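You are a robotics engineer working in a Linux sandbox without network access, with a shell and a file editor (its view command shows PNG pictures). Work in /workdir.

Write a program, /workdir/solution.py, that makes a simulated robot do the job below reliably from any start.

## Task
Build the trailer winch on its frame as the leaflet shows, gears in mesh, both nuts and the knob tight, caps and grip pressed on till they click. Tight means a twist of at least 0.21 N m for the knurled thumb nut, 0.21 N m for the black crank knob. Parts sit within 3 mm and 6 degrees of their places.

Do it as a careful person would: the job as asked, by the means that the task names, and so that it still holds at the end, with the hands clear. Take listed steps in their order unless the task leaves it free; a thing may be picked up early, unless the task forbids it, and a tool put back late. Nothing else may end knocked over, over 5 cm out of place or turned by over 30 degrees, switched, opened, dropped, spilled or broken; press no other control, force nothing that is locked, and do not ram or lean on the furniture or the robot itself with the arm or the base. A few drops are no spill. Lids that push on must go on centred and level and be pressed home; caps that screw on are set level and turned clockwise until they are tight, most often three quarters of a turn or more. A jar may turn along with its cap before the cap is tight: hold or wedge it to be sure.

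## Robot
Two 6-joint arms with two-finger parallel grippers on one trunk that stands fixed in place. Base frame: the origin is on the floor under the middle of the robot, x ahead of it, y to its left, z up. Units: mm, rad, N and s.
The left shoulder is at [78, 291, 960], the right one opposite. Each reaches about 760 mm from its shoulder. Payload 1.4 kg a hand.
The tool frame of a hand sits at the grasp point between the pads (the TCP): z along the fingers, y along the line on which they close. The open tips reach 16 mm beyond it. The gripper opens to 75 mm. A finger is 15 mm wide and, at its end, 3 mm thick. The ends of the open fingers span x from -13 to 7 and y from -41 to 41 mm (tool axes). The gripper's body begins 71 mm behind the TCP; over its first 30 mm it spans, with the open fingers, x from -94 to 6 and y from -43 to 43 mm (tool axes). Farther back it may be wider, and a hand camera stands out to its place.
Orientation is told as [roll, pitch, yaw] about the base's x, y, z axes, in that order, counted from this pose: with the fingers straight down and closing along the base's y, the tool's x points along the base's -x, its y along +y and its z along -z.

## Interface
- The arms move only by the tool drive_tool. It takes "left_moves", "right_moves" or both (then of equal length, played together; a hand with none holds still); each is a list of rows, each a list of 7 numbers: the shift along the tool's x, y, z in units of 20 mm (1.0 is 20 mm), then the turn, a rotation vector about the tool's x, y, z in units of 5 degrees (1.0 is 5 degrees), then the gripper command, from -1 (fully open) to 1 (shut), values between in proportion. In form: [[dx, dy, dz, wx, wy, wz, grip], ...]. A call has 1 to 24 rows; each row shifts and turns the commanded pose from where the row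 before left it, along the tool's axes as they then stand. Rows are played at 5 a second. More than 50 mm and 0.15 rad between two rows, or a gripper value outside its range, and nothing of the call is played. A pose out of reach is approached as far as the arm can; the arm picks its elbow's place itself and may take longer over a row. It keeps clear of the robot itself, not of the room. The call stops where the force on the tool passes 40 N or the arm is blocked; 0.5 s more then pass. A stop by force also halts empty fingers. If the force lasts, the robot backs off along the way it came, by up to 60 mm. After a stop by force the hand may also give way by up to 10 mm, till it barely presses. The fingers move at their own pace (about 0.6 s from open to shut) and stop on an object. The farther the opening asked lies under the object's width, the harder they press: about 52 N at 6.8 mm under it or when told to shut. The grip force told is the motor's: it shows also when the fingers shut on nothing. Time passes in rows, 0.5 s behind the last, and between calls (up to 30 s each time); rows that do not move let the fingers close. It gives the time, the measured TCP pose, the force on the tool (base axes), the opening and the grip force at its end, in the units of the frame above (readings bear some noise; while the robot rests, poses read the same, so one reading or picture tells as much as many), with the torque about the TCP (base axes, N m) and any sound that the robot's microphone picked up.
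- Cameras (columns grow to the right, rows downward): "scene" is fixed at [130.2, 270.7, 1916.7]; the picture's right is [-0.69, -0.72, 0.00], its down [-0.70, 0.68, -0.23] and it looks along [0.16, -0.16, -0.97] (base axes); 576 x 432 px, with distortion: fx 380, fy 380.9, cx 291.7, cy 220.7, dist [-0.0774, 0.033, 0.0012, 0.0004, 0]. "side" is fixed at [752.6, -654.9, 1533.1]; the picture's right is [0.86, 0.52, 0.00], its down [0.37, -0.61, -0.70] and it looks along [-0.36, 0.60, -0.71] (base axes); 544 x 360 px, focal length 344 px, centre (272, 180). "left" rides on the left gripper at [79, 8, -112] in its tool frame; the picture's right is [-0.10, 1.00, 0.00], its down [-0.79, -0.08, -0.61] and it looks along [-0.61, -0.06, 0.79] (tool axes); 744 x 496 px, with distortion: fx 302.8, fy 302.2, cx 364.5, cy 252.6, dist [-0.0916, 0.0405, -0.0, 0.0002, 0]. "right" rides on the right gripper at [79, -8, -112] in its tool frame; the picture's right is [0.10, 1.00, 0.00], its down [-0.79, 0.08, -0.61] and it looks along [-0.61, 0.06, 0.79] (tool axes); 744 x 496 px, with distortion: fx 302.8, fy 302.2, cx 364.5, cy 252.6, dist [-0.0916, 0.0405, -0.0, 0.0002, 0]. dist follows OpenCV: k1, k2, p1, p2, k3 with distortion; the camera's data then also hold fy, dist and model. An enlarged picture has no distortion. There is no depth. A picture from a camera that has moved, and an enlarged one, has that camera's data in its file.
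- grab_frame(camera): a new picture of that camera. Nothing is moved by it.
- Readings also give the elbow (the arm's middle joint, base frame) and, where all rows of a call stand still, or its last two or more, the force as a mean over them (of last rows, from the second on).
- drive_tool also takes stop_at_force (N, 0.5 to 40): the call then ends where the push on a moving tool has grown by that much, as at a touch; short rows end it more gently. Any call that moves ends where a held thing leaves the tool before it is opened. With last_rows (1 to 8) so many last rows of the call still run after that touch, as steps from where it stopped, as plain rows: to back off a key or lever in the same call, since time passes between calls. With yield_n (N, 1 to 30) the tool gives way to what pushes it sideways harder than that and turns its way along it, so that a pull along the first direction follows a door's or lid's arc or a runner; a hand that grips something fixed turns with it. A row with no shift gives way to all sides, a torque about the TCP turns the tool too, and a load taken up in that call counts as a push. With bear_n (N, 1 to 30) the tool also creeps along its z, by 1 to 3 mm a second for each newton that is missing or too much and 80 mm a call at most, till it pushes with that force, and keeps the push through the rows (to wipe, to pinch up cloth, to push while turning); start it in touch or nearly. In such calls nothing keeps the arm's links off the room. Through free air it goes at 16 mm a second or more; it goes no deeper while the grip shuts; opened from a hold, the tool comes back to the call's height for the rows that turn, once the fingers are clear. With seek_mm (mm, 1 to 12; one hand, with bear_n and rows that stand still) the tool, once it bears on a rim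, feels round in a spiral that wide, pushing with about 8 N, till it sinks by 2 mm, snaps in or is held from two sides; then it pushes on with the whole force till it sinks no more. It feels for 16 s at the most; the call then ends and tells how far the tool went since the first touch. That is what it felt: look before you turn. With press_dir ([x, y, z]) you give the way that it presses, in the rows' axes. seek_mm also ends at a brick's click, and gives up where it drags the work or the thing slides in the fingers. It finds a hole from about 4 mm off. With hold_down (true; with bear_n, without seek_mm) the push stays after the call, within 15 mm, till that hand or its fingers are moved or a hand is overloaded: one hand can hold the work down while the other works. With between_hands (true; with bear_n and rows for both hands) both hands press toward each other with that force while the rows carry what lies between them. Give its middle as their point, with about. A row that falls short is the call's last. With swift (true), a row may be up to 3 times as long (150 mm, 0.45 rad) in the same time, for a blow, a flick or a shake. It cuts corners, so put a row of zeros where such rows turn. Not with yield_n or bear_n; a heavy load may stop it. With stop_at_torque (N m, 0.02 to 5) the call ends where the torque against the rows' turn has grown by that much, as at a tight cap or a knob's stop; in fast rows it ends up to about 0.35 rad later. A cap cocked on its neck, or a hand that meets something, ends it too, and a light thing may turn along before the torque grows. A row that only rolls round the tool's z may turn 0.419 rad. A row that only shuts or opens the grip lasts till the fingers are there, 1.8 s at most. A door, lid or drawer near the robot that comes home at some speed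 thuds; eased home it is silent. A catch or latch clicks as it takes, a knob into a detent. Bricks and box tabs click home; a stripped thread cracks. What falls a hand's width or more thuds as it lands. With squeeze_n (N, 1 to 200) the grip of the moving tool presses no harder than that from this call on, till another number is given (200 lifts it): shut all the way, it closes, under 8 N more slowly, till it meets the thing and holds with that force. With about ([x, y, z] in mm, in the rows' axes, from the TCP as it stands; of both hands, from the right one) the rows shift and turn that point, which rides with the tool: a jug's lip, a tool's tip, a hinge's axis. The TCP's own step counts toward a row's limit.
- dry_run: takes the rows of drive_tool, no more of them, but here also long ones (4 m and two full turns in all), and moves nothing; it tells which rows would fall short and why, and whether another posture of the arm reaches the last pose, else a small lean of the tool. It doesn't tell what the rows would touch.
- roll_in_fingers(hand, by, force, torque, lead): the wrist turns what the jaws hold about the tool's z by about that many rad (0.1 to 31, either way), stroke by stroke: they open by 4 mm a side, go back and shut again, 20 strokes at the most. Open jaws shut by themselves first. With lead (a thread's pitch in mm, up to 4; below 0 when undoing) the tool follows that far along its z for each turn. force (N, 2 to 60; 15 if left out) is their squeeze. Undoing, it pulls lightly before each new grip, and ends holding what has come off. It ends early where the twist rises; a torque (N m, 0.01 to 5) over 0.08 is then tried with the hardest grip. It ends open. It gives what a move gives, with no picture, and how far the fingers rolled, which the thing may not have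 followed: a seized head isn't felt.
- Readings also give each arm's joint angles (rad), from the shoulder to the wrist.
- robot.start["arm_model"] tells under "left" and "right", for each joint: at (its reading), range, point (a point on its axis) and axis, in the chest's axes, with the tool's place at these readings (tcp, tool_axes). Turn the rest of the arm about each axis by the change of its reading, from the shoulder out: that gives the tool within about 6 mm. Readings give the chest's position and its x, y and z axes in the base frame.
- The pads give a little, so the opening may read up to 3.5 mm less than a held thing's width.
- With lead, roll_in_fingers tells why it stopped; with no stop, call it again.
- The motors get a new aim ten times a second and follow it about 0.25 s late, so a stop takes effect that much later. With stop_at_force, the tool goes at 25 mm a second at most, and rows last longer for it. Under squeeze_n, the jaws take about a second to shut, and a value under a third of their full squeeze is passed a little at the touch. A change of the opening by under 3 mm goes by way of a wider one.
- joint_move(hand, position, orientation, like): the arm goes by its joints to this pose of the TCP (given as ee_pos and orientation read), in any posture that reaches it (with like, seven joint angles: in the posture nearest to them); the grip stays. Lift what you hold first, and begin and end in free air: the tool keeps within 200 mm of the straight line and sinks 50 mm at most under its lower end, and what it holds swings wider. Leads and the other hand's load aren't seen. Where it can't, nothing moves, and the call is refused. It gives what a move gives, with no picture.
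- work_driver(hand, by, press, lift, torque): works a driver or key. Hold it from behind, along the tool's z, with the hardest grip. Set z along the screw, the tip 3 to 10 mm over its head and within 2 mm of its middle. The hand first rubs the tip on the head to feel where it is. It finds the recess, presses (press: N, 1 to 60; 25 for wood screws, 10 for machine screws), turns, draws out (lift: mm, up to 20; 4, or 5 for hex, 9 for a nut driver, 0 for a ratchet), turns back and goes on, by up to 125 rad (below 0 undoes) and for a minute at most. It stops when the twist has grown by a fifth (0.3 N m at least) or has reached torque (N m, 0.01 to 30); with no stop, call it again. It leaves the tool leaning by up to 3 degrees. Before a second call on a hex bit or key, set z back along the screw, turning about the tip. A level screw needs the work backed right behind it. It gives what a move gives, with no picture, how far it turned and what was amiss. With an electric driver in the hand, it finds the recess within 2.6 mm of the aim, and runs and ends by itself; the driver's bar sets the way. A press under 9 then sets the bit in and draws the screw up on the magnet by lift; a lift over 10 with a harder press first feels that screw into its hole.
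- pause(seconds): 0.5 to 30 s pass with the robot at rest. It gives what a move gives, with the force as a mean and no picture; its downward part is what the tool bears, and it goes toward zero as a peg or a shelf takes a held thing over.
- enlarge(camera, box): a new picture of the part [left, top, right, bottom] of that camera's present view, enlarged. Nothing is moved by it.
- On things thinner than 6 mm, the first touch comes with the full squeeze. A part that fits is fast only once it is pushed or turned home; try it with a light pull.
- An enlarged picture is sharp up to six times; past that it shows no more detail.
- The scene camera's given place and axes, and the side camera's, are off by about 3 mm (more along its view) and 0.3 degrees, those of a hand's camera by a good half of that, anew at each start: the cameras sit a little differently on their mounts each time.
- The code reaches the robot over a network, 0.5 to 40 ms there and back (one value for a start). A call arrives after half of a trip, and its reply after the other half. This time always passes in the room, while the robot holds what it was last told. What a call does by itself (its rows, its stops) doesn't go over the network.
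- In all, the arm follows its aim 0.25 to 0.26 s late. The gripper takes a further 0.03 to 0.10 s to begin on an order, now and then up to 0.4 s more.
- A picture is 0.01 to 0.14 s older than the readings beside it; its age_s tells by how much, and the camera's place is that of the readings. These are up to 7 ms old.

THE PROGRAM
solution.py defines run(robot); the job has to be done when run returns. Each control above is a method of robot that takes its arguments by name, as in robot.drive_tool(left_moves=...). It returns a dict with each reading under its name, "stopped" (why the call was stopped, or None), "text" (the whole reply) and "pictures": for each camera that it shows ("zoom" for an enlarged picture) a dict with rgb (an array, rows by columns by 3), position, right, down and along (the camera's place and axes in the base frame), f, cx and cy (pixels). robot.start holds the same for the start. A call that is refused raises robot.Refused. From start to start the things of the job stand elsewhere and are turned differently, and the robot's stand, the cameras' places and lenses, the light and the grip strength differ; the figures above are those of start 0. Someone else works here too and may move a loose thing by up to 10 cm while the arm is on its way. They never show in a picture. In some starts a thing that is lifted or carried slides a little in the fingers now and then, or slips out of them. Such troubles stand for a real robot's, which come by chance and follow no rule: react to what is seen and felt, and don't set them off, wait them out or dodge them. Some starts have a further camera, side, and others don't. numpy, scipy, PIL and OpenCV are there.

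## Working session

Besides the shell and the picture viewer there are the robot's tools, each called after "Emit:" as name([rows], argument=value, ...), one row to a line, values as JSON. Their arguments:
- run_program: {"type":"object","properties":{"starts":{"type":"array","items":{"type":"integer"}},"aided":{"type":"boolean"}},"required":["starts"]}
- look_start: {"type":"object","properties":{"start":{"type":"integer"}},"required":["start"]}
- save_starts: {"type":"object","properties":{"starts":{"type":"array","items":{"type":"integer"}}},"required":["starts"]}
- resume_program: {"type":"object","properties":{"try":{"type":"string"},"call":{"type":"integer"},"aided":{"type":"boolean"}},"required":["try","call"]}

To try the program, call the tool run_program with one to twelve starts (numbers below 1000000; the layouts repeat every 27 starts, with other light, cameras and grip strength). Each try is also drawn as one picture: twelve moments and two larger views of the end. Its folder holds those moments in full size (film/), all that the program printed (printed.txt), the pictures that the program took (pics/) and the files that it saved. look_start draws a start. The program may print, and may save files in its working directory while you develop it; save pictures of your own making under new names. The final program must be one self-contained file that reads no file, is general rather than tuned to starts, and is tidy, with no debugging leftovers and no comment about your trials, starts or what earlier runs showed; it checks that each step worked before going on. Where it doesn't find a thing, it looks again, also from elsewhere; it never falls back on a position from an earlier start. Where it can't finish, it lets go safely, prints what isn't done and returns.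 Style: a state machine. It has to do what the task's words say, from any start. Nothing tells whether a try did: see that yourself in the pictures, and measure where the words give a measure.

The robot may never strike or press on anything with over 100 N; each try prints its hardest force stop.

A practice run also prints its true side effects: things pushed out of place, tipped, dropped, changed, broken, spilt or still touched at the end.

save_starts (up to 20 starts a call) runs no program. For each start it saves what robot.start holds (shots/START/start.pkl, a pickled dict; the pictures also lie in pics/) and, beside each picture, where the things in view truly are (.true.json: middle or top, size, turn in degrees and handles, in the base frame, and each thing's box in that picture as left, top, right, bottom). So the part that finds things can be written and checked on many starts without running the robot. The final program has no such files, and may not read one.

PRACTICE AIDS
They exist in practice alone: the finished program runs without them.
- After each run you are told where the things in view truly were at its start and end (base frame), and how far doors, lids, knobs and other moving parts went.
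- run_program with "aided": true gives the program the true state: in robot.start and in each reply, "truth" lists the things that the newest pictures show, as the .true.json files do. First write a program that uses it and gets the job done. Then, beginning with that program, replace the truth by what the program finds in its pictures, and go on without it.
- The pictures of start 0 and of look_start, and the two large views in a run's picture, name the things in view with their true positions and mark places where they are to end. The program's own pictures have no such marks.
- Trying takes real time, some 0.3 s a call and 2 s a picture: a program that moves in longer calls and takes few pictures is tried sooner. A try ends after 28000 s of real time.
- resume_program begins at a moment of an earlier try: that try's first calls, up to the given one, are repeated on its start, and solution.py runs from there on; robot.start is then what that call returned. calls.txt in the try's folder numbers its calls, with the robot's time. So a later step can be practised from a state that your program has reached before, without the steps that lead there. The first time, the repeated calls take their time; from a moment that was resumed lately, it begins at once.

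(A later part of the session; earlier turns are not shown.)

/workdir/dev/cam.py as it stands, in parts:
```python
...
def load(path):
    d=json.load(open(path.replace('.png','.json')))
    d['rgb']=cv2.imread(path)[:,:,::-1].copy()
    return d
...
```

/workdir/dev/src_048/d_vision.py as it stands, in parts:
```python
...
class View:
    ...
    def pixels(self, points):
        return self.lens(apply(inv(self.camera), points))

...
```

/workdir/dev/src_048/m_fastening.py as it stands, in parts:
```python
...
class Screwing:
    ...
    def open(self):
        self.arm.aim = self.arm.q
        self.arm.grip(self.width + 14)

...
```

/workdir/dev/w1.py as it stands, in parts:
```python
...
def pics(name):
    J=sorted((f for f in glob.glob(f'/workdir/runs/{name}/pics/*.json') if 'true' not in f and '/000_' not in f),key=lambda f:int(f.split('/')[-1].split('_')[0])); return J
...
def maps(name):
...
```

Emit:
run_program(starts=[3025,3026,3027,3028,3030,3033,3035,3036,3043,3045,3048,3049])

```text
start 3025: the program ran to its end; ended at 2183 s after 1248 calls; force stops 0; side effects: none; picture: runs/048_start3025/film.png
truly, at the start (base frame, mm): nylon thrust washer middle [352.0, 271.0, 760.0], turned -95.0 degrees; nylon thrust washer middle [347.0, 215.0, 760.0], turned -95.0 degrees; geared strap drum middle [343.0, 65.0, 765.0], turned -62.0 degrees; drum cheek middle [681.0, 391.0, 746.0], turned 65.0 degrees; pinion shaft middle [511.0, -220.0, 809.0], turned -80.0 degrees; ratchet ring middle [375.0, 466.0, 745.0], turned 110.0 degrees; red pawl middle [585.0, -145.0, 745.0], turned 159.0 degrees; spacer tube middle [328.0, -44.0, 775.0], turned -157.0 degrees; spacer tube middle [558.0, -380.0, 775.0], turned -124.0 degrees;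 upper side plate middle [453.0, 294.0, 756.0], turned -80.0 degrees; bronze bush middle [358.0, 385.0, 746.0], turned -43.0 degrees; winch crank middle [381.0, -380.0, 765.0], turned 151.0 degrees; knurled thumb nut middle [446.0, -255.0, 747.0], turned 63.0 degrees; knurled thumb nut middle [616.0, -388.0, 747.0], turned -17.0 degrees; black crank knob middle [626.0, -233.0, 748.0], turned 72.0 degrees; yellow pawl cap middle [385.0, -451.0, 746.0], turned -26.0 degrees
truly, at the end (base frame, mm): geared strap drum middle [470.0, 40.0, 792.0], turned -62.0 degrees; drum cheek middle [470.0, 40.0, 824.0], turned 24.0 degrees; pinion shaft middle [470.0, -23.0, 813.0], turned -94.0 degrees; red pawl middle [450.0, -49.0, 780.0], turned -88.0 degrees; spacer tube middle [470.0, 115.0, 799.0], turned -127.0 degrees; spacer tube middle [470.0, -95.0, 799.0], turned -94.0 degrees; upper side plate middle [470.0, 10.0, 836.0], turned -90.0 degrees; bronze bush middle [470.0, -23.0, 841.0], turned -103.0 degrees; winch crank middle [470.0, -81.0, 882.0], turned -90.0 degrees; knurled thumb nut middle [470.0, 115.0, 845.0], turned 55.0 degrees; knurled thumb nut middle [470.0, -95.0, 845.0], turned -25.0 degrees; black crank knob middle [470.0, -24.0, 876.0], turned 44.0 degrees; yellow pawl cap middle [450.0, -62.0, 791.0], turned -71.0 degrees; blue axle cap middle [470.0, 40.0, 845.0], turned 53.0 degrees; crank grip middle [469.0, -139.0, 901.0], turned 162.0 degrees; winged lock nut middle [75.0, 705.0, 751.0], turned 0.0 degrees
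The washer is in place.
The drum is in place.
The cheek is in place.
The washer is in place.
The shaft is in place.
The ring is in place.
The pawl stands 4 degrees off the frame's line.
The pawl is in place.
The yellow cap is in place.
The tube is in place.
The tube is in place.
The plate is in place.
The bush is in place.
The nut resists with 0.55 N m.
The nut is in place.
The nut resists with 0.57 N m.
The nut is in place.
The blue cap is in place.
The crank is in place.
Setback: the knob is not in sight.
Setback: the fingers missed the knob.
The knob resists with 0.18 N m.
The knob resists with 0.63 N m.
The knob is in place.
The crank stands 0 degrees off the frame's line.
The grip is in place.
The winch is built.

start 3026: the program ran to its end; ended at 1997 s after 1182 calls; force stops 0; side effects: none; picture: runs/048_start3026/film.png
truly, at the start (base frame, mm): nylon thrust washer middle [319.0, 336.0, 760.0], turned -114.0 degrees; nylon thrust washer middle [297.0, 285.0, 760.0], turned -114.0 degrees; geared strap drum middle [299.0, 80.0, 765.0], turned -43.0 degrees; drum cheek middle [602.0, 244.0, 746.0], turned 99.0 degrees; pinion shaft middle [488.0, -184.0, 809.0], turned -80.0 degrees; ratchet ring middle [269.0, 429.0, 745.0], turned 118.0 degrees; red pawl middle [576.0, -211.0, 745.0], turned -48.0 degrees; spacer tube middle [429.0, -391.0, 775.0], turned -121.0 degrees; spacer tube middle [615.0, -331.0, 775.0], turned 117.0 degrees; upper side plate middle [417.0, 343.0, 756.0], turned -103.0 degrees; bronze bush middle [361.0, 545.0, 746.0], turned 120.0 degrees; winch crank middle [376.0, -228.0, 765.0], turned -68.0 degrees; knurled thumb nut middle [529.0, -78.0, 747.0], turned -178.0 degrees; knurled thumb nut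 middle [441.0, -340.0, 747.0], turned -167.0 degrees; black crank knob middle [546.0, -370.0, 748.0], turned 76.0 degrees; yellow pawl cap middle [573.0, -481.0, 746.0], turned -137.0 degrees
truly, at the end (base frame, mm): nylon thrust washer middle [420.0, 40.0, 831.0], turned 154.0 degrees; nylon thrust washer middle [420.0, 40.0, 765.0], turned -128.0 degrees; geared strap drum middle [420.0, 40.0, 792.0], turned -29.0 degrees; drum cheek middle [420.0, 40.0, 824.0], turned 67.0 degrees; pinion shaft middle [420.0, -23.0, 813.0], turned 25.0 degrees; ratchet ring middle [420.0, -23.0, 780.0], turned -35.0 degrees; red pawl middle [400.0, -49.0, 780.0], turned -89.0 degrees; spacer tube middle [420.0, -95.0, 799.0], turned -106.0 degrees; spacer tube middle [420.0, 115.0, 799.0], turned 162.0 degrees; upper side plate middle [420.0, 10.0, 836.0], turned -90.0 degrees; bronze bush middle [420.0, -23.0, 841.0], turned 22.0 degrees; winch crank middle [420.0, -81.0, 882.0], turned -90.0 degrees; knurled thumb nut middle [420.0, 115.0, 845.0], turned 179.0 degrees; knurled thumb nut middle [420.0, -95.0, 845.0], turned -158.0 degrees; black crank knob middle [420.0, -24.0, 876.0], turned 21.0 degrees; yellow pawl cap middle [400.0, -62.0, 791.0], turned 148.0 degrees
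The washer is in place.
The drum is in place.
The cheek is in place.
The washer is in place.
Setback: the shaft is not in sight.
The shaft is in place.
The ring is in place.
The pawl stands 3 degrees off the frame's line.
The pawl is in place.
The yellow cap is in place.
The tube is in place.
The tube is in place.
The plate is in place.
The bush is in place.
Setback: the nut is not in sight.
The nut resists with 0.53 N m.
The nut is in place.
The nut resists with 0.53 N m.
The nut is in place.
The blue cap is in place.
The crank is in place.
The knob resists with 0.63 N m.
The knob is in place.
The crank stands 0 degrees off the frame's line.
The grip is in place.
The winch is built.

start 3027: the program ran to its end; ended at 2108 s after 1208 calls; force stops 0; side effects: none; picture: runs/048_start3027/film.png
truly, at the start (base frame, mm): nylon thrust washer middle [324.0, 256.0, 760.0], turned -79.0 degrees; nylon thrust washer middle [335.0, 201.0, 760.0], turned -79.0 degrees; geared strap drum middle [602.0, 155.0, 765.0], turned -7.0 degrees; drum cheek middle [620.0, 336.0, 746.0], turned 115.0 degrees; pinion shaft middle [523.0, -190.0, 809.0], turned -121.0 degrees; ratchet ring middle [326.0, 85.0, 745.0], turned -18.0 degrees; red pawl middle [418.0, -336.0, 745.0], turned 147.0 degrees; spacer tube middle [373.0, -7.0, 775.0], turned 81.0 degrees; spacer tube middle [366.0, -311.0, 775.0], turned 1.0 degrees; upper side plate middle [422.0, 372.0, 756.0], turned -92.0 degrees; bronze bush middle [349.0, 470.0, 746.0], turned -128.0 degrees; winch crank middle [404.0, -188.0, 765.0], turned 97.0 degrees; knurled thumb nut middle [602.0, -154.0, 747.0], turned 162.0 degrees; knurled thumb nut middle [572.0, -279.0, 747.0], turned 117.0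 degrees; black crank knob middle [512.0, -323.0, 748.0], turned -123.0 degrees; yellow pawl cap middle [461.0, -187.0, 746.0], turned -99.0 degrees
truly, at the end (base frame, mm): nylon thrust washer middle [470.0, 90.0, 765.0], turned -109.0 degrees; geared strap drum middle [470.0, 90.0, 792.0], turned 17.0 degrees; drum cheek middle [470.0, 90.0, 824.0], turned 92.0 degrees; pinion shaft middle [470.0, 27.0, 813.0], turned -158.0 degrees; ratchet ring middle [470.0, 27.0, 780.0], turned -42.0 degrees; red pawl middle [449.0, 1.0, 780.0], turned -87.0 degrees; spacer tube middle [470.0, 165.0, 799.0], turned 111.0 degrees; spacer tube middle [470.0, -45.0, 799.0], turned 29.0 degrees; upper side plate middle [470.0, 60.0, 836.0], turned -90.0 degrees; bronze bush middle [469.0, 27.0, 841.0], turned 141.0 degrees; winch crank middle [469.0, -31.0, 882.0], turned -90.0 degrees; knurled thumb nut middle [470.0, 165.0, 845.0], turned 158.0 degrees; knurled thumb nut middle [470.0, -45.0, 845.0], turned 109.0 degrees; black crank knob middle [469.0, 26.0, 876.0], turned -92.0 degrees; yellow pawl cap middle [450.0, -12.0, 791.0], turned -112.0 degrees; blue axle cap middle [470.0, 90.0, 845.0], turned 23.0 degrees
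The washer is in place.
The drum is in place.
The cheek is in place.
The washer is in place.
The shaft is in place.
The ring is in place.
Setback: the pawl has slipped out.
The pawl stands 4 degrees off the frame's line.
The pawl is in place.
The yellow cap is in place.
The tube is in place.
The tube is in place.
The plate is in place.
The bush is in place.
The nut resists with 0.56 N m.
The nut is in place.
The nut resists with 0.61 N m.
The nut is in place.
The blue cap is in place.
The crank is in place.
The knob resists with 0.64 N m.
The knob is in place.
The crank stands 0 degrees off the frame's line.
The grip is in place.
The winch is built.

start 3028: the program ran to its end; ended at 2069 s after 1249 calls; force stops 0; side effects: none; picture: runs/048_start3028/film.png
truly, at the start (base frame, mm): nylon thrust washer middle [344.0, 438.0, 760.0], turned -85.0 degrees; nylon thrust washer middle [348.0, 382.0, 760.0], turned -85.0 degrees; geared strap drum middle [593.0, 175.0, 765.0], turned 100.0 degrees; drum cheek middle [538.0, 420.0, 746.0], turned -92.0 degrees; pinion shaft middle [606.0, -44.0, 809.0], turned -127.0 degrees; ratchet ring middle [350.0, 312.0, 745.0], turned -64.0 degrees; red pawl middle [713.0, -199.0, 745.0], turned -38.0 degrees; spacer tube middle [357.0, 33.0, 775.0], turned -83.0 degrees; spacer tube middle [594.0, -146.0, 775.0], turned 78.0 degrees; upper side plate middle [441.0, 490.0, 756.0], turned -88.0 degrees; bronze bush middle [331.0, 518.0, 746.0], turned -2.0 degrees; winch crank middle [336.0, 179.0, 765.0], turned 103.0 degrees; knurled thumb nut middle [355.0, -92.0, 747.0], turned 44.0 degrees; knurled thumb nut middle [460.0, -255.0, 747.0], turned -10.0 degrees; black crank knob middle [435.0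, -71.0, 748.0], turned -75.0 degrees; yellow pawl cap middle [642.0, -312.0, 746.0], turned 176.0 degrees
truly, at the end (base frame, mm): nylon thrust washer middle [470.0, 190.0, 831.0], turned -160.0 degrees; nylon thrust washer middle [470.0, 190.0, 765.0], turned 155.0 degrees; geared strap drum middle [470.0, 190.0, 792.0], turned 84.0 degrees; drum cheek middle [470.0, 190.0, 824.0], turned -121.0 degrees; pinion shaft middle [470.0, 127.0, 813.0], turned -35.0 degrees; ratchet ring middle [470.0, 127.0, 780.0], turned -157.0 degrees; red pawl middle [450.0, 101.0, 780.0], turned -88.0 degrees; spacer tube middle [470.0, 265.0, 799.0], turned -39.0 degrees; spacer tube middle [470.0, 55.0, 799.0], turned 103.0 degrees; upper side plate middle [470.0, 160.0, 836.0], turned -90.0 degrees; bronze bush middle [470.0, 127.0, 841.0], turned -67.0 degrees; winch crank middle [469.0, 69.0, 882.0], turned -91.0 degrees; knurled thumb nut middle [470.0, 265.0, 845.0], turned 52.0 degrees; knurled thumb nut middle [470.0, 55.0, 845.0], turned 0.0 degrees; black crank knob middle [470.0, 126.0, 876.0], turned -75.0 degrees; yellow pawl cap middle [450.0, 88.0, 791.0], turned -140.0 degrees
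The washer is in place.
Setback: the drum is not in sight.
The drum is in place.
The cheek is in place.
The washer is in place.
The shaft is in place.
The ring is in place.
The pawl stands 2 degrees off the frame's line.
The pawl is in place.
The yellow cap is in place.
The tube is in place.
The tube is in place.
The plate is in place.
The bush is in place.
The nut resists with 0.51 N m.
The nut is in place.
The nut resists with 0.56 N m.
The nut is in place.
The blue cap is in place.
The crank is in place.
The knob resists with 0.58 N m.
The knob is in place.
The crank stands 1 degrees off the frame's line.
The grip is in place.
The winch is built.

start 3030: the program ran to its end; ended at 2140 s after 1219 calls; force stops 0; side effects: none; picture: runs/048_start3030/film.png
truly, at the start (base frame, mm): nylon thrust washer middle [266.0, 353.0, 760.0], turned -90.0 degrees; nylon thrust washer middle [266.0, 297.0, 760.0], turned -90.0 degrees; geared strap drum middle [263.0, 149.0, 765.0], turned 125.0 degrees; drum cheek middle [689.0, 400.0, 746.0], turned -122.0 degrees; pinion shaft middle [485.0, -171.0, 809.0], turned -55.0 degrees; ratchet ring middle [532.0, 151.0, 745.0], turned -53.0 degrees; red pawl middle [310.0, -315.0, 745.0], turned 103.0 degrees; spacer tube middle [271.0, 15.0, 775.0], turned -131.0 degrees; spacer tube middle [361.0, -425.0, 775.0], turned 136.0 degrees; upper side plate middle [395.0, 398.0, 756.0], turned -103.0 degrees; bronze bush middle [293.0, 445.0, 746.0], turned 37.0 degrees; winch crank middle [317.0, -130.0, 765.0], turned -179.0 degrees; knurled thumb nut middle [572.0, -391.0, 747.0], turned -10.0 degrees; knurled thumb nut middle [546.0, 69.0, 747.0], turned -111.0 degrees; black crank knob middle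 [415.0, -258.0, 748.0], turned 77.0 degrees; yellow pawl cap middle [553.0, -225.0, 746.0], turned 102.0 degrees
truly, at the end (base frame, mm): nylon thrust washer middle [420.0, 90.0, 831.0], turned 92.0 degrees; nylon thrust washer middle [420.0, 90.0, 765.0], turned 174.0 degrees; geared strap drum middle [420.0, 90.0, 792.0], turned 104.0 degrees; drum cheek middle [420.0, 90.0, 824.0], turned -161.0 degrees; pinion shaft middle [420.0, 27.0, 813.0], turned -38.0 degrees; ratchet ring middle [420.0, 27.0, 780.0], turned -98.0 degrees; red pawl middle [400.0, 1.0, 780.0], turned -88.0 degrees; spacer tube middle [420.0, 165.0, 799.0], turned -131.0 degrees; spacer tube middle [420.0, -45.0, 799.0], turned -158.0 degrees; upper side plate middle [420.0, 60.0, 836.0], turned -90.0 degrees; bronze bush middle [420.0, 27.0, 841.0], turned -38.0 degrees; winch crank middle [421.0, -31.0, 882.0], turned -89.0 degrees; knurled thumb nut middle [420.0, -45.0, 845.0], turned -2.0 degrees; knurled thumb nut middle [420.0, 165.0, 845.0], turned -87.0 degrees; black crank knob middle [420.0, 26.0, 876.0], turned 80.0 degrees; yellow pawl cap middle [400.0, -12.0, 791.0], turned -78.0 degrees
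The washer is in place.
The drum is in place.
The cheek is in place.
The washer is in place.
The shaft is in place.
The ring is in place.
Setback: the pawl is not in sight.
The pawl stands 3 degrees off the frame's line.
The pawl is in place.
The yellow cap is in place.
The tube is in place.
The tube is in place.
The plate is in place.
The bush is in place.
The nut resists with 0.51 N m.
The nut is in place.
The nut resists with 0.56 N m.
The nut is in place.
The blue cap is in place.
The crank is in place.
The knob resists with 0.57 N m.
The knob is in place.
The crank stands 1 degrees off the frame's line.
The grip is in place.
The winch is built.

start 3033: the program ran to its end; ended at 2144 s after 1274 calls; force stops 0; side effects: none; picture: runs/048_start3033/film.png
truly, at the start (base frame, mm): nylon thrust washer middle [344.0, 407.0, 760.0], turned -73.0 degrees; nylon thrust washer middle [361.0, 354.0, 760.0], turned -73.0 degrees; geared strap drum middle [579.0, 381.0, 765.0], turned -82.0 degrees; drum cheek middle [586.0, 603.0, 746.0], turned 56.0 degrees; pinion shaft middle [525.0, -62.0, 809.0], turned -91.0 degrees; ratchet ring middle [334.0, 530.0, 745.0], turned 18.0 degrees; red pawl middle [345.0, -174.0, 745.0], turned -3.0 degrees; spacer tube middle [375.0, 90.0, 775.0], turned -173.0 degrees; spacer tube middle [381.0, 15.0, 775.0], turned -168.0 degrees; upper side plate middle [459.0, 448.0, 756.0], turned -88.0 degrees; bronze bush middle [611.0, 504.0, 746.0], turned 138.0 degrees; winch crank middle [611.0, 16.0, 765.0], turned -93.0 degrees; knurled thumb nut middle [352.0, 160.0, 747.0], turned 46.0 degrees; knurled thumb nut middle [714.0, -58.0, 747.0], turned -146.0 degrees; black crank knob middle [675.0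, -136.0, 748.0], turned -97.0 degrees; yellow pawl cap middle [520.0, -288.0, 746.0], turned 54.0 degrees
truly, at the end (base frame, mm): nylon thrust washer middle [470.0, 190.0, 831.0], turned -29.0 degrees; nylon thrust washer middle [470.0, 190.0, 765.0], turned -29.0 degrees; geared strap drum middle [470.0, 190.0, 792.0], turned -105.0 degrees; drum cheek middle [470.0, 190.0, 824.0], turned 10.0 degrees; pinion shaft middle [470.0, 127.0, 813.0], turned -35.0 degrees; ratchet ring middle [470.0, 127.0, 780.0], turned -95.0 degrees; red pawl middle [450.0, 101.0, 780.0], turned -88.0 degrees; spacer tube middle [470.0, 265.0, 799.0], turned -143.0 degrees; spacer tube middle [470.0, 55.0, 799.0], turned -153.0 degrees; upper side plate middle [470.0, 160.0, 836.0], turned -90.0 degrees; bronze bush middle [470.0, 127.0, 841.0], turned 112.0 degrees; winch crank middle [470.0, 69.0, 882.0], turned -90.0 degrees; knurled thumb nut middle [470.0, 265.0, 845.0], turned 81.0 degrees; knurled thumb nut middle [470.0, 55.0, 845.0], turned -172.0 degrees; black crank knob middle [470.0, 126.0, 876.0], turned -144.0 degrees; yellow pawl cap middle [450.0, 88.0, 791.0], turned 114.0 degrees
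The washer is in place.
The drum is in place.
The cheek is in place.
The washer is in place.
The shaft is in place.
The ring is in place.
The pawl stands 4 degrees off the frame's line.
The pawl is in place.
The yellow cap is in place.
The tube is in place.
The tube is in place.
The plate is in place.
The bush is in place.
The nut resists with 0.55 N m.
The nut is in place.
The nut resists with 0.57 N m.
The nut is in place.
The blue cap is in place.
The crank is in place.
The knob resists with 0.37 N m.
The knob resists with 0.66 N m.
The knob is in place.
The crank stands 0 degrees off the frame's line.
The grip is in place.
The winch is built.

start 3035: the program ran to its end; ended at 2259 s after 1286 calls; force stops 0; side effects: none; picture: runs/048_start3035/film.png
truly, at the start (base frame, mm): nylon thrust washer middle [324.0, 428.0, 760.0], turned -82.0 degrees; nylon thrust washer middle [332.0, 373.0, 760.0], turned -82.0 degrees; geared strap drum middle [572.0, 366.0, 765.0], turned 95.0 degrees; drum cheek middle [372.0, 660.0, 746.0], turned -112.0 degrees; pinion shaft middle [486.0, -56.0, 809.0], turned -68.0 degrees; ratchet ring middle [464.0, 655.0, 745.0], turned -116.0 degrees; red pawl middle [520.0, -135.0, 745.0], turned -108.0 degrees; spacer tube middle [462.0, -163.0, 775.0], turned 28.0 degrees; spacer tube middle [397.0, -33.0, 775.0], turned -25.0 degrees; upper side plate middle [438.0, 448.0, 756.0], turned -95.0 degrees; bronze bush middle [349.0, 503.0, 746.0], turned -169.0 degrees; winch crank middle [313.0, 45.0, 765.0], turned -80.0 degrees; knurled thumb nut middle [328.0, 154.0, 747.0], turned 16.0 degrees; knurled thumb nut middle [320.0, 302.0, 747.0], turned 14.0 degrees; black crank knob middle [398.0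, -257.0, 748.0], turned 30.0 degrees; yellow pawl cap middle [287.0, -181.0, 746.0], turned -141.0 degrees
truly, at the end (base frame, mm): nylon thrust washer middle [470.0, 190.0, 831.0], turned 175.0 degrees; nylon thrust washer middle [470.0, 190.0, 765.0], turned -21.0 degrees; geared strap drum middle [470.0, 190.0, 792.0], turned 77.0 degrees; drum cheek middle [470.0, 190.0, 824.0], turned -174.0 degrees; pinion shaft middle [470.0, 127.0, 813.0], turned -38.0 degrees; ratchet ring middle [470.0, 127.0, 780.0], turned 142.0 degrees; spacer tube middle [470.0, 55.0, 799.0], turned 59.0 degrees; spacer tube middle [470.0, 265.0, 799.0], turned 19.0 degrees; upper side plate middle [470.0, 160.0, 836.0], turned -90.0 degrees; bronze bush middle [470.0, 127.0, 841.0], turned 158.0 degrees; winch crank middle [470.0, 69.0, 882.0], turned -89.0 degrees; knurled thumb nut middle [470.0, 55.0, 845.0], turned -21.0 degrees; knurled thumb nut middle [470.0, 265.0, 845.0], turned -42.0 degrees; black crank knob middle [470.0, 126.0, 876.0], turned 79.0 degrees; blue axle cap middle [470.0, 190.0, 845.0], turned 128.0 degrees; crank grip middle [471.0, 11.0, 900.0], turned 121.0 degrees
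The washer is in place.
The drum is in place.
The cheek is in place.
The washer is in place.
The shaft is in place.
The ring is in place.
The pawl stands 4 degrees off the frame's line.
The pawl is in place.
Setback: the yellow cap is not in sight.
The yellow cap is in place.
The tube is in place.
The tube is in place.
The plate is in place.
The bush is in place.
The nut resists with 0.56 N m.
The nut is in place.
The nut resists with 0.56 N m.
The nut is in place.
The blue cap is in place.
The crank is in place.
The knob resists with 0.59 N m.
The knob is in place.
The crank stands 1 degrees off the frame's line.
The grip is in place.
The winch is built.

start 3036: the program ran to its end; ended at 926 s after 687 calls; force stops 0; side effects: none; picture: runs/048_start3036/film.png
truly, at the start (base frame, mm): nylon thrust washer middle [371.0, 404.0, 760.0], turned -83.0 degrees; nylon thrust washer middle [379.0, 348.0, 760.0], turned -83.0 degrees; geared strap drum middle [390.0, 695.0, 765.0], turned -2.0 degrees; drum cheek middle [655.0, 499.0, 746.0], turned 2.0 degrees; pinion shaft middle [562.0, 9.0, 809.0], turned -99.0 degrees; ratchet ring middle [660.0, 626.0, 745.0], turned -169.0 degrees; red pawl middle [595.0, -100.0, 745.0], turned -76.0 degrees; spacer tube middle [609.0, -276.0, 775.0], turned 177.0 degrees; spacer tube middle [499.0, -183.0, 775.0], turned -35.0 degrees; upper side plate middle [471.0, 488.0, 756.0], turned -91.0 degrees; bronze bush middle [376.0, 265.0, 746.0], turned 4.0 degrees; winch crank middle [624.0, 211.0, 765.0], turned 95.0 degrees; knurled thumb nut middle [432.0, -14.0, 747.0], turned -117.0 degrees; knurled thumb nut middle [675.0, 74.0, 747.0], turned 113.0 degrees; black crank knob middle [543.0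, -307.0, 748.0], turned -25.0 degrees; yellow pawl cap middle [466.0, -143.0, 746.0], turned 18.0 degrees
truly, at the end (base frame, mm): nylon thrust washer middle [520.0, 240.0, 831.0], turned -159.0 degrees; nylon thrust washer middle [520.0, 240.0, 765.0], turned -112.0 degrees; geared strap drum middle [520.0, 240.0, 792.0], turned -63.0 degrees; drum cheek middle [520.0, 240.0, 824.0], turned -20.0 degrees; pinion shaft middle [520.0, 177.0, 813.0], turned -89.0 degrees; ratchet ring middle [520.0, 177.0, 780.0], turned 90.0 degrees; red pawl middle [499.0, 151.0, 780.0], turned -85.0 degrees; spacer tube middle [520.0, 105.0, 799.0], turned -149.0 degrees; spacer tube middle [520.0, 315.0, 799.0], turned 5.0 degrees; upper side plate middle [593.0, 270.0, 762.0], turned -55.0 degrees; bronze bush middle [376.0, 265.0, 746.0], turned 4.0 degrees; winch crank middle [629.0, 213.0, 765.0], turned 90.0 degrees; knurled thumb nut middle [432.0, -14.0, 747.0], turned -117.0 degrees; knurled thumb nut middle [675.0, 74.0, 747.0], turned 113.0 degrees; black crank knob middle [543.0, -307.0, 748.0], turned -25.0 degrees; yellow pawl cap middle [500.0, 138.0, 791.0], turned 47.0 degrees
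The washer is in place.
The drum is in place.
The cheek is in place.
The washer is in place.
The shaft is in place.
The ring is in place.
The pawl stands 6 degrees off the frame's line.
The pawl is in place.
The yellow cap is in place.
The tube is in place.
The tube is in place.
Setback: the plate has slipped out.
Setback: the plate is out of reach.
Setback: the plate is out of reach.
Setback: the plate is out of reach.
Setback: the plate is out of reach.
Setback: the plate is out of reach.
Setback: the plate is out of reach.
Setback: the plate is out of reach.
Setback: the plate is out of reach.
Setback: the plate is out of reach.
Stopped: the plate is out of reach. Not done: plate, bush, nut, nut, blue cap, crank, knob, grip

start 3043: the program ran to its end; ended at 2170 s after 1224 calls; force stops 0; side effects: none; picture: runs/048_start3043/film.png
truly, at the start (base frame, mm): nylon thrust washer middle [334.0, 388.0, 760.0], turned -103.0 degrees; nylon thrust washer middle [322.0, 333.0, 760.0], turned -103.0 degrees; geared strap drum middle [584.0, 197.0, 765.0], turned 19.0 degrees; drum cheek middle [616.0, 376.0, 746.0], turned -5.0 degrees; pinion shaft middle [489.0, -30.0, 809.0], turned -96.0 degrees; ratchet ring middle [292.0, 83.0, 745.0], turned 157.0 degrees; red pawl middle [572.0, -60.0, 745.0], turned -178.0 degrees; spacer tube middle [497.0, -274.0, 775.0], turned -81.0 degrees; spacer tube middle [595.0, -212.0, 775.0], turned 50.0 degrees; upper side plate middle [463.0, 496.0, 756.0], turned -89.0 degrees; bronze bush middle [731.0, 493.0, 746.0], turned 174.0 degrees; winch crank middle [374.0, -82.0, 765.0], turned -24.0 degrees; knurled thumb nut middle [594.0, -274.0, 747.0], turned -8.0 degrees; knurled thumb nut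 middle [715.0, -103.0, 747.0], turned 33.0 degrees; black crank knob middle [352.0, 130.0, 748.0], turned 180.0 degrees; yellow pawl cap middle [569.0, 98.0, 746.0], turned 140.0 degrees
truly, at the end (base frame, mm): nylon thrust washer middle [470.0, 190.0, 831.0], turned 138.0 degrees; nylon thrust washer middle [470.0, 190.0, 765.0], turned -178.0 degrees; geared strap drum middle [470.0, 190.0, 792.0], turned -26.0 degrees; drum cheek middle [470.0, 190.0, 824.0], turned -32.0 degrees; pinion shaft middle [470.0, 127.0, 813.0], turned -93.0 degrees; ratchet ring middle [470.0, 127.0, 780.0], turned 147.0 degrees; red pawl middle [450.0, 101.0, 780.0], turned -88.0 degrees; spacer tube middle [470.0, 55.0, 799.0], turned -38.0 degrees; spacer tube middle [470.0, 265.0, 799.0], turned 29.0 degrees; upper side plate middle [470.0, 159.0, 836.0], turned -90.0 degrees; bronze bush middle [470.0, 126.0, 841.0], turned 135.0 degrees; winch crank middle [471.0, 68.0, 882.0], turned -88.0 degrees; knurled thumb nut middle [470.0, 55.0, 845.0], turned -1.0 degrees; knurled thumb nut middle [470.0, 265.0, 845.0], turned 86.0 degrees; black crank knob middle [469.0, 125.0, 876.0], turned 139.0 degrees; yellow pawl cap middle [450.0, 88.0, 791.0], turned -84.0 degrees
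The washer is in place.
The drum is in place.
The cheek is in place.
The washer is in place.
The shaft is in place.
The ring is in place.
The pawl stands 4 degrees off the frame's line.
The pawl is in place.
The yellow cap is in place.
The tube is in place.
The tube is in place.
The plate is in place.
The bush is in place.
The nut resists with 0.53 N m.
The nut is in place.
The nut resists with 0.57 N m.
The nut is in place.
The blue cap is in place.
The crank is in place.
The knob resists with 0.55 N m.
The knob is in place.
The crank stands 1 degrees off the frame's line.
The grip is in place.
The winch is built.

start 3045: the program ran to its end; ended at 2287 s after 1315 calls; force stops 0; side effects: none; picture: runs/048_start3045/film.png
truly, at the start (base frame, mm): nylon thrust washer middle [356.0, 344.0, 760.0], turned -99.0 degrees; nylon thrust washer middle [347.0, 289.0, 760.0], turned -99.0 degrees; geared strap drum middle [334.0, 134.0, 765.0], turned 26.0 degrees; drum cheek middle [484.0, 515.0, 746.0], turned 133.0 degrees; pinion shaft middle [493.0, -139.0, 809.0], turned -92.0 degrees; ratchet ring middle [525.0, 240.0, 745.0], turned -61.0 degrees; red pawl middle [549.0, -285.0, 745.0], turned 52.0 degrees; spacer tube middle [372.0, -52.0, 775.0], turned 174.0 degrees; spacer tube middle [557.0, -363.0, 775.0], turned 67.0 degrees; upper side plate middle [437.0, 362.0, 756.0], turned -89.0 degrees; bronze bush middle [615.0, 433.0, 746.0], turned -11.0 degrees; winch crank middle [622.0, -233.0, 765.0], turned 85.0 degrees; knurled thumb nut middle [399.0, -122.0, 747.0], turned 20.0 degrees; knurled thumb nut middle [609.0, -19.0, 747.0], turned -44.0 degrees; black crank knob middle [544.0, -218.0, 748.0], turned 82.0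 degrees; yellow pawl cap middle [443.0, -394.0, 746.0], turned -85.0 degrees
truly, at the end (base frame, mm): nylon thrust washer middle [470.0, 90.0, 831.0], turned 82.0 degrees; nylon thrust washer middle [470.0, 90.0, 765.0], turned 95.0 degrees; geared strap drum middle [470.0, 90.0, 792.0], turned 34.0 degrees; drum cheek middle [470.0, 90.0, 824.0], turned 76.0 degrees; pinion shaft middle [470.0, 26.0, 813.0], turned -156.0 degrees; ratchet ring middle [470.0, 27.0, 780.0], turned -94.0 degrees; red pawl middle [450.0, 1.0, 780.0], turned -91.0 degrees; spacer tube middle [470.0, 165.0, 799.0], turned -157.0 degrees; spacer tube middle [470.0, -45.0, 799.0], turned 113.0 degrees; upper side plate middle [470.0, 59.0, 836.0], turned -90.0 degrees; bronze bush middle [470.0, 26.0, 841.0], turned -68.0 degrees; winch crank middle [469.0, -32.0, 882.0], turned -90.0 degrees; knurled thumb nut middle [470.0, -45.0, 845.0], turned 129.0 degrees; knurled thumb nut middle [470.0, 165.0, 845.0], turned -86.0 degrees; black crank knob middle [469.0, 25.0, 876.0], turned -22.0 degrees; yellow pawl cap middle [450.0, -12.0, 791.0], turned -115.0 degrees
The washer is in place.
The drum is in place.
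The cheek is in place.
The washer is in place.
The shaft is in place.
The ring is in place.
Setback: the pawl has slipped out.
The pawl stands 1 degrees off the frame's line.
The pawl is in place.
The yellow cap is in place.
The tube is in place.
The tube is in place.
The plate is in place.
The bush is in place.
The nut resists with 0.60 N m.
The nut is in place.
Setback: stopped in row 2 (right hand): the held thing left the tool; the commanded pose is now the measured one.
The nut resists with 0.59 N m.
The nut is in place.
The blue cap is in place.
The crank is in place.
The knob resists with 0.46 N m.
The knob resists with 0.69 N m.
The knob is in place.
The crank stands 1 degrees off the frame's line.
The grip is in place.
The winch is built.

start 3048: the program ran to its end; ended at 2171 s after 1243 calls; force stops 0; side effects: none; picture: runs/048_start3048/film.png
truly, at the start (base frame, mm): nylon thrust washer middle [384.0, 416.0, 760.0], turned -79.0 degrees; nylon thrust washer middle [395.0, 361.0, 760.0], turned -79.0 degrees; geared strap drum middle [619.0, 350.0, 765.0], turned -108.0 degrees; drum cheek middle [666.0, 556.0, 746.0], turned -23.0 degrees; pinion shaft middle [652.0, 9.0, 809.0], turned -79.0 degrees; ratchet ring middle [472.0, 658.0, 745.0], turned 59.0 degrees; red pawl middle [496.0, -351.0, 745.0], turned -88.0 degrees; spacer tube middle [515.0, -228.0, 775.0], turned -57.0 degrees; spacer tube middle [386.0, 126.0, 775.0], turned -100.0 degrees; upper side plate middle [484.0, 482.0, 756.0], turned -80.0 degrees; bronze bush middle [351.0, 574.0, 746.0], turned 83.0 degrees; winch crank middle [467.0, -128.0, 765.0], turned 54.0 degrees; knurled thumb nut middle [407.0, 39.0, 747.0], turned 83.0 degrees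; knurled thumb nut middle [475.0, -286.0, 747.0], turned -147.0 degrees; black crank knob middle [363.0, -267.0, 748.0], turned 87.0 degrees; yellow pawl cap middle [602.0, -249.0, 746.0], turned -48.0 degrees
truly, at the end (base frame, mm): nylon thrust washer middle [520.0, 190.0, 831.0], turned 147.0 degrees; nylon thrust washer middle [520.0, 190.0, 765.0], turned -108.0 degrees; geared strap drum middle [520.0, 190.0, 792.0], turned -130.0 degrees; drum cheek middle [520.0, 190.0, 824.0], turned -65.0 degrees; pinion shaft middle [520.0, 127.0, 813.0], turned -39.0 degrees; ratchet ring middle [520.0, 127.0, 780.0], turned -100.0 degrees; red pawl middle [500.0, 101.0, 780.0], turned -89.0 degrees; spacer tube middle [520.0, 55.0, 799.0], turned -27.0 degrees; spacer tube middle [520.0, 265.0, 799.0], turned -71.0 degrees; upper side plate middle [519.0, 160.0, 836.0], turned -90.0 degrees; bronze bush middle [519.0, 127.0, 841.0], turned 22.0 degrees; winch crank middle [518.0, 69.0, 882.0], turned -91.0 degrees; knurled thumb nut middle [520.0, 265.0, 845.0], turned 90.0 degrees; knurled thumb nut middle [520.0, 55.0, 845.0], turned -162.0 degrees; black crank knob middle [519.0, 126.0, 876.0], turned 63.0 degrees; blue axle cap middle [520.0, 190.0, 845.0], turned -79.0 degrees
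The washer is in place.
The drum is in place.
The cheek is in place.
The washer is in place.
The shaft is in place.
The ring is in place.
The pawl stands 3 degrees off the frame's line.
The pawl is in place.
Setback: something is in the hand's way.
The yellow cap is in place.
The tube is in place.
The tube is in place.
The plate is in place.
The bush is in place.
The nut resists with 0.53 N m.
The nut is in place.
The nut resists with 0.55 N m.
The nut is in place.
The blue cap is in place.
The crank is in place.
The knob resists with 0.61 N m.
The knob is in place.
The crank stands 0 degrees off the frame's line.
The grip is in place.
The winch is built.

start 3049: the program ran to its end; ended at 975 s after 745 calls; force stops 0; side effects: none; picture: runs/048_start3049/film.png
truly, at the start (base frame, mm): nylon thrust washer middle [356.0, 368.0, 760.0], turned -98.0 degrees; nylon thrust washer middle [348.0, 313.0, 760.0], turned -98.0 degrees; geared strap drum middle [347.0, 189.0, 765.0], turned 6.0 degrees; drum cheek middle [728.0, 442.0, 746.0], turned 45.0 degrees; pinion shaft middle [503.0, -84.0, 809.0], turned -66.0 degrees; ratchet ring middle [616.0, 238.0, 745.0], turned 88.0 degrees; red pawl middle [377.0, 30.0, 745.0], turned 86.0 degrees; spacer tube middle [405.0, -186.0, 775.0], turned -22.0 degrees; spacer tube middle [681.0, 43.0, 775.0], turned 142.0 degrees; upper side plate middle [461.0, 460.0, 756.0], turned -91.0 degrees; bronze bush middle [318.0, 492.0, 746.0], turned -150.0 degrees; winch crank middle [591.0, -217.0, 765.0], turned -91.0 degrees; knurled thumb nut middle [397.0, -92.0, 747.0], turned -42.0 degrees; knurled thumb nut middle [376.0, -304.0, 747.0], turned 39.0 degrees; black crank knob middle [305.0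, -159.0, 748.0], turned -163.0 degrees; yellow pawl cap middle [329.0, 93.0, 746.0], turned 170.0 degrees
truly, at the end (base frame, mm): nylon thrust washer middle [470.0, 140.0, 831.0], turned -159.0 degrees; nylon thrust washer middle [470.0, 139.0, 765.0], turned 142.0 degrees; geared strap drum middle [470.0, 140.0, 792.0], turned 1.0 degrees; drum cheek middle [470.0, 140.0, 824.0], turned 16.0 degrees; pinion shaft middle [470.0, 77.0, 813.0], turned -97.0 degrees; ratchet ring middle [470.0, 77.0, 780.0], turned 20.0 degrees; red pawl middle [449.0, 51.0, 780.0], turned -88.0 degrees; spacer tube middle [470.0, 5.0, 799.0], turned -7.0 degrees; spacer tube middle [470.0, 215.0, 799.0], turned 144.0 degrees; upper side plate middle [546.0, 181.0, 762.0], turned -51.0 degrees; bronze bush middle [318.0, 492.0, 746.0], turned -150.0 degrees; winch crank middle [591.0, -217.0, 765.0], turned -91.0 degrees; knurled thumb nut middle [397.0, -92.0, 747.0], turned -42.0 degrees; knurled thumb nut middle [376.0, -304.0, 747.0], turned 39.0 degrees; black crank knob middle [305.0, -159.0, 748.0], turned -163.0 degrees; yellow pawl cap middle [450.0, 38.0, 791.0], turned 80.0 degrees
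The washer is in place.
The drum is in place.
The cheek is in place.
The washer is in place.
The shaft is in place.
The ring is in place.
The pawl stands 3 degrees off the frame's line.
The pawl is in place.
The yellow cap is in place.
The tube is in place.
The tube is in place.
Setback: the plate has slipped out.
Setback: the plate is out of reach.
Setback: the plate is out of reach.
Setback: the plate is out of reach.
Setback: the plate is out of reach.
Setback: the plate is out of reach.
Setback: the plate is out of reach.
Setback: the plate is out of reach.
Setback: the plate is out of reach.
Setback: the plate is out of reach.
Stopped: the plate is out of reach. Not done: plate, bush, nut, nut, blue cap, crank, knob, grip
```

```bash
cd /workdir/dev && cat > x4.py <<'E'
from w1 import *
out=[]
for n in ('048_start3036','048_start3049'):
    L=[l.split() for l in open(f'/workdir/runs/{n}/calls.txt') if l[0].isdigit()]
    P=[l for l in L if l[3] in('enlarge','grab_frame')]; J=pics(n)
    k=[i for i,f in enumerate(J) if 'scene' in f]; print(n,[P[i][0] for i in k])
    for i in range(k[1]-9,k[2]+1):
        d=json.load(open(J[i]))
        if d['position'][2]<1500: print('  ',P[i][0],P[i][1],J[i].split('/')[-1],np.round(d['position']),round(d['f']))
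    c=int(P[k[1]][0]); print(' '.join(l[0]+l[3][:3]+':'+l[1] for l in L if c-32<int(l[0])<=c))
    m=list(itertools.islice(maps(n),2))[1]
    x,y=np.rint(m.pixels(np.array([520.,220,760]))).astype(int)
    out.append(m.rgb[y-330:y+330,x-450:x+400,::-1].clip(0,255).astype(np.uint8))
cv2.imwrite('../view/m004.png',np.hstack(out))
E
python3 x4.py
```

```text
048_start3036 ['3', '478', '501', '524', '548', '571', '594', '618', '641', '664']
   427 626.8 470_zoom.json [ 470. -282.  850.] 870
   433 636.4 477_zoom.json [430.  -4. 958.] 552
   436 638.8 480_zoom.json [346. 338. 933.] 1031
   437 639.0 481_zoom.json [429.  -4. 950.] 585
   450 661.9 494_zoom.json [430.  -5. 948.] 1280
   451 662.2 495_zoom.json [345. 338. 933.] 1324
   455 669.6 500_left.json [449. 415. 909.] 303
   458 672.2 503_left.json [449. 414. 882.] 303
   466 682.5 511_left.json [448. 414. 894.] 303
   496 723.1 542_zoom.json [471. 412. 918.] 629
447dri:658.3 448dri:660.8 449pau:661.8 450enl:661.9 451enl:662.2 452joi:663.4 453dri:668.5 454pau:669.6 455gra:669.6 456dri:671.1 457pau:672.2 458gra:672.2 459dri:675.1 460dri:676.0 461dri:676.9 462dri:678.0 463dri:679.7 464dri:681.5 465pau:682.5 466gra:682.5 467dri:686.0 468dri:689.6 469dri:690.9 470dri:692.6 471dri:693.6 472dri:695.1 473joi:695.9 474dri:701.7 475dri:703.6 476joi:704.4 477dri:709.3 478gra:709.3
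048_start3049 ['3', '481', '510', '540', '569', '599', '628', '658', '687', '717']
   431 641.9 474_zoom.json [ 291. -215.  908.] 1002
   436 649.3 480_zoom.json [ 361.  -47. 1010.] 737
   439 651.5 483_zoom.json [330. 258. 940.] 842
   440 651.9 484_zoom.json [ 362.  -48. 1000.] 791
   455 680.9 500_zoom.json [ 362.  -48. 1009.] 1374
   456 681.3 501_zoom.json [330. 259. 939.] 1047
   459 686.7 504_left.json [461. 545. 912.] 303
   462 689.3 507_left.json [460. 545. 886.] 303
   469 698.5 514_left.json [461. 545. 903.] 303
   504 739.9 550_zoom.json [534. 403. 869.] 708
450dri:673.4 451dri:676.2 452dri:677.3 453dri:679.9 454pau:680.9 455enl:680.9 456enl:681.3 457dri:685.6 458pau:686.6 459gra:686.7 460dri:688.3 461pau:689.3 462gra:689.3 463dri:692.2 464joi:693.0 465dri:693.9 466dri:695.6 467dri:697.4 468pau:698.4 469gra:698.5 470dri:701.7 471dri:705.7 472dri:706.9 473dri:708.4 474dri:709.3 475joi:710.1 476dri:715.9 477dri:716.8 478joi:717.6 479dri:723.3 480dri:724.0 481gra:724.1
```

View /workdir/view/m004.png

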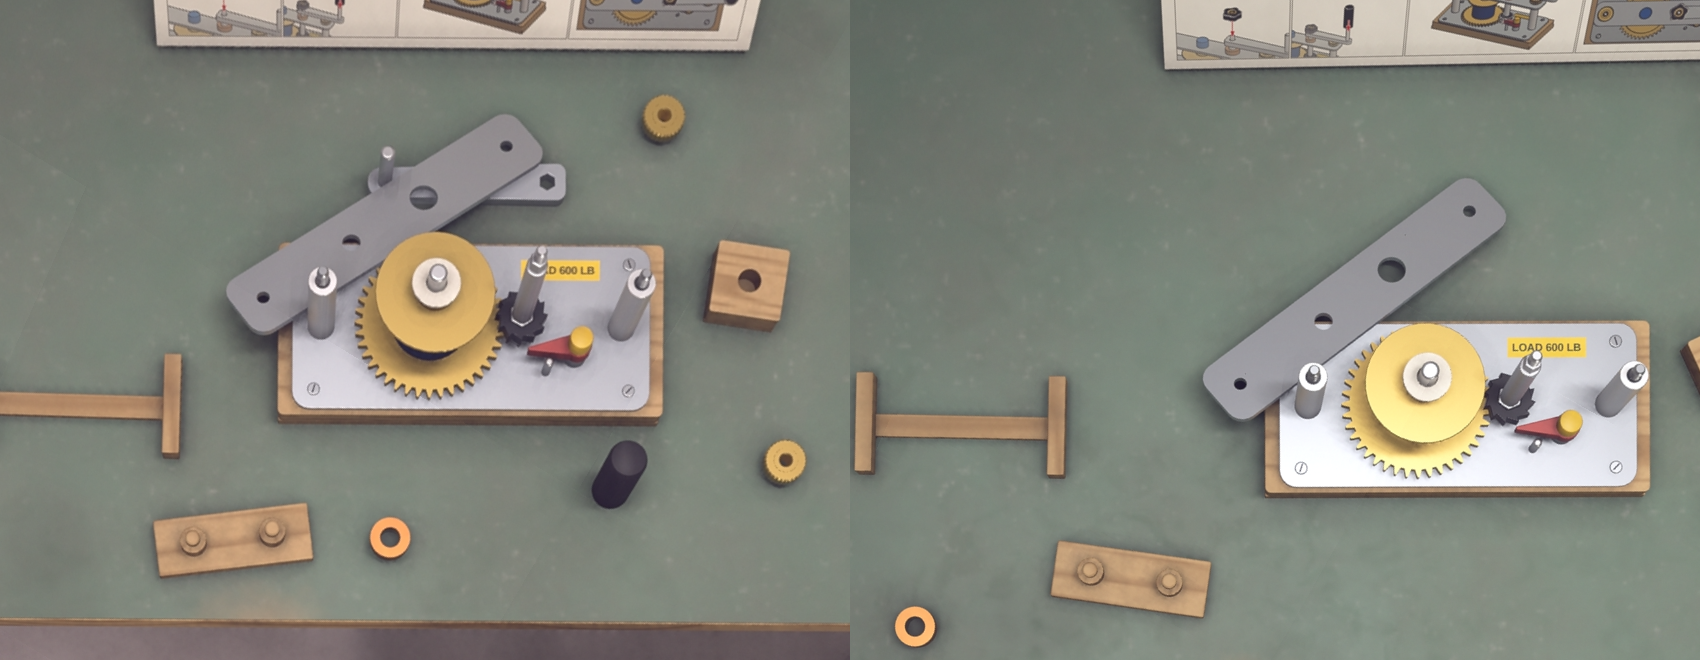

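```bash
cd /workdir && wc -l src/* && cat src/j_plans.py
```

```text
      0 src/__pycache__
    166 src/a_geometry.py
    190 src/b_shapes.py
    211 src/c_parts.py
    232 src/d_vision.py
    203 src/e_survey.py
     64 src/f_tracker.py
    360 src/g_arm.py
    279 src/h_scene.py
    162 src/i_routes.py
    428 src/j_plans.py
     96 src/k_steps.py
    379 src/l_skills.py
    262 src/m_fastening.py
    263 src/n_main.py
   3295 totalwc: src/__pycache__: Is a directory
```

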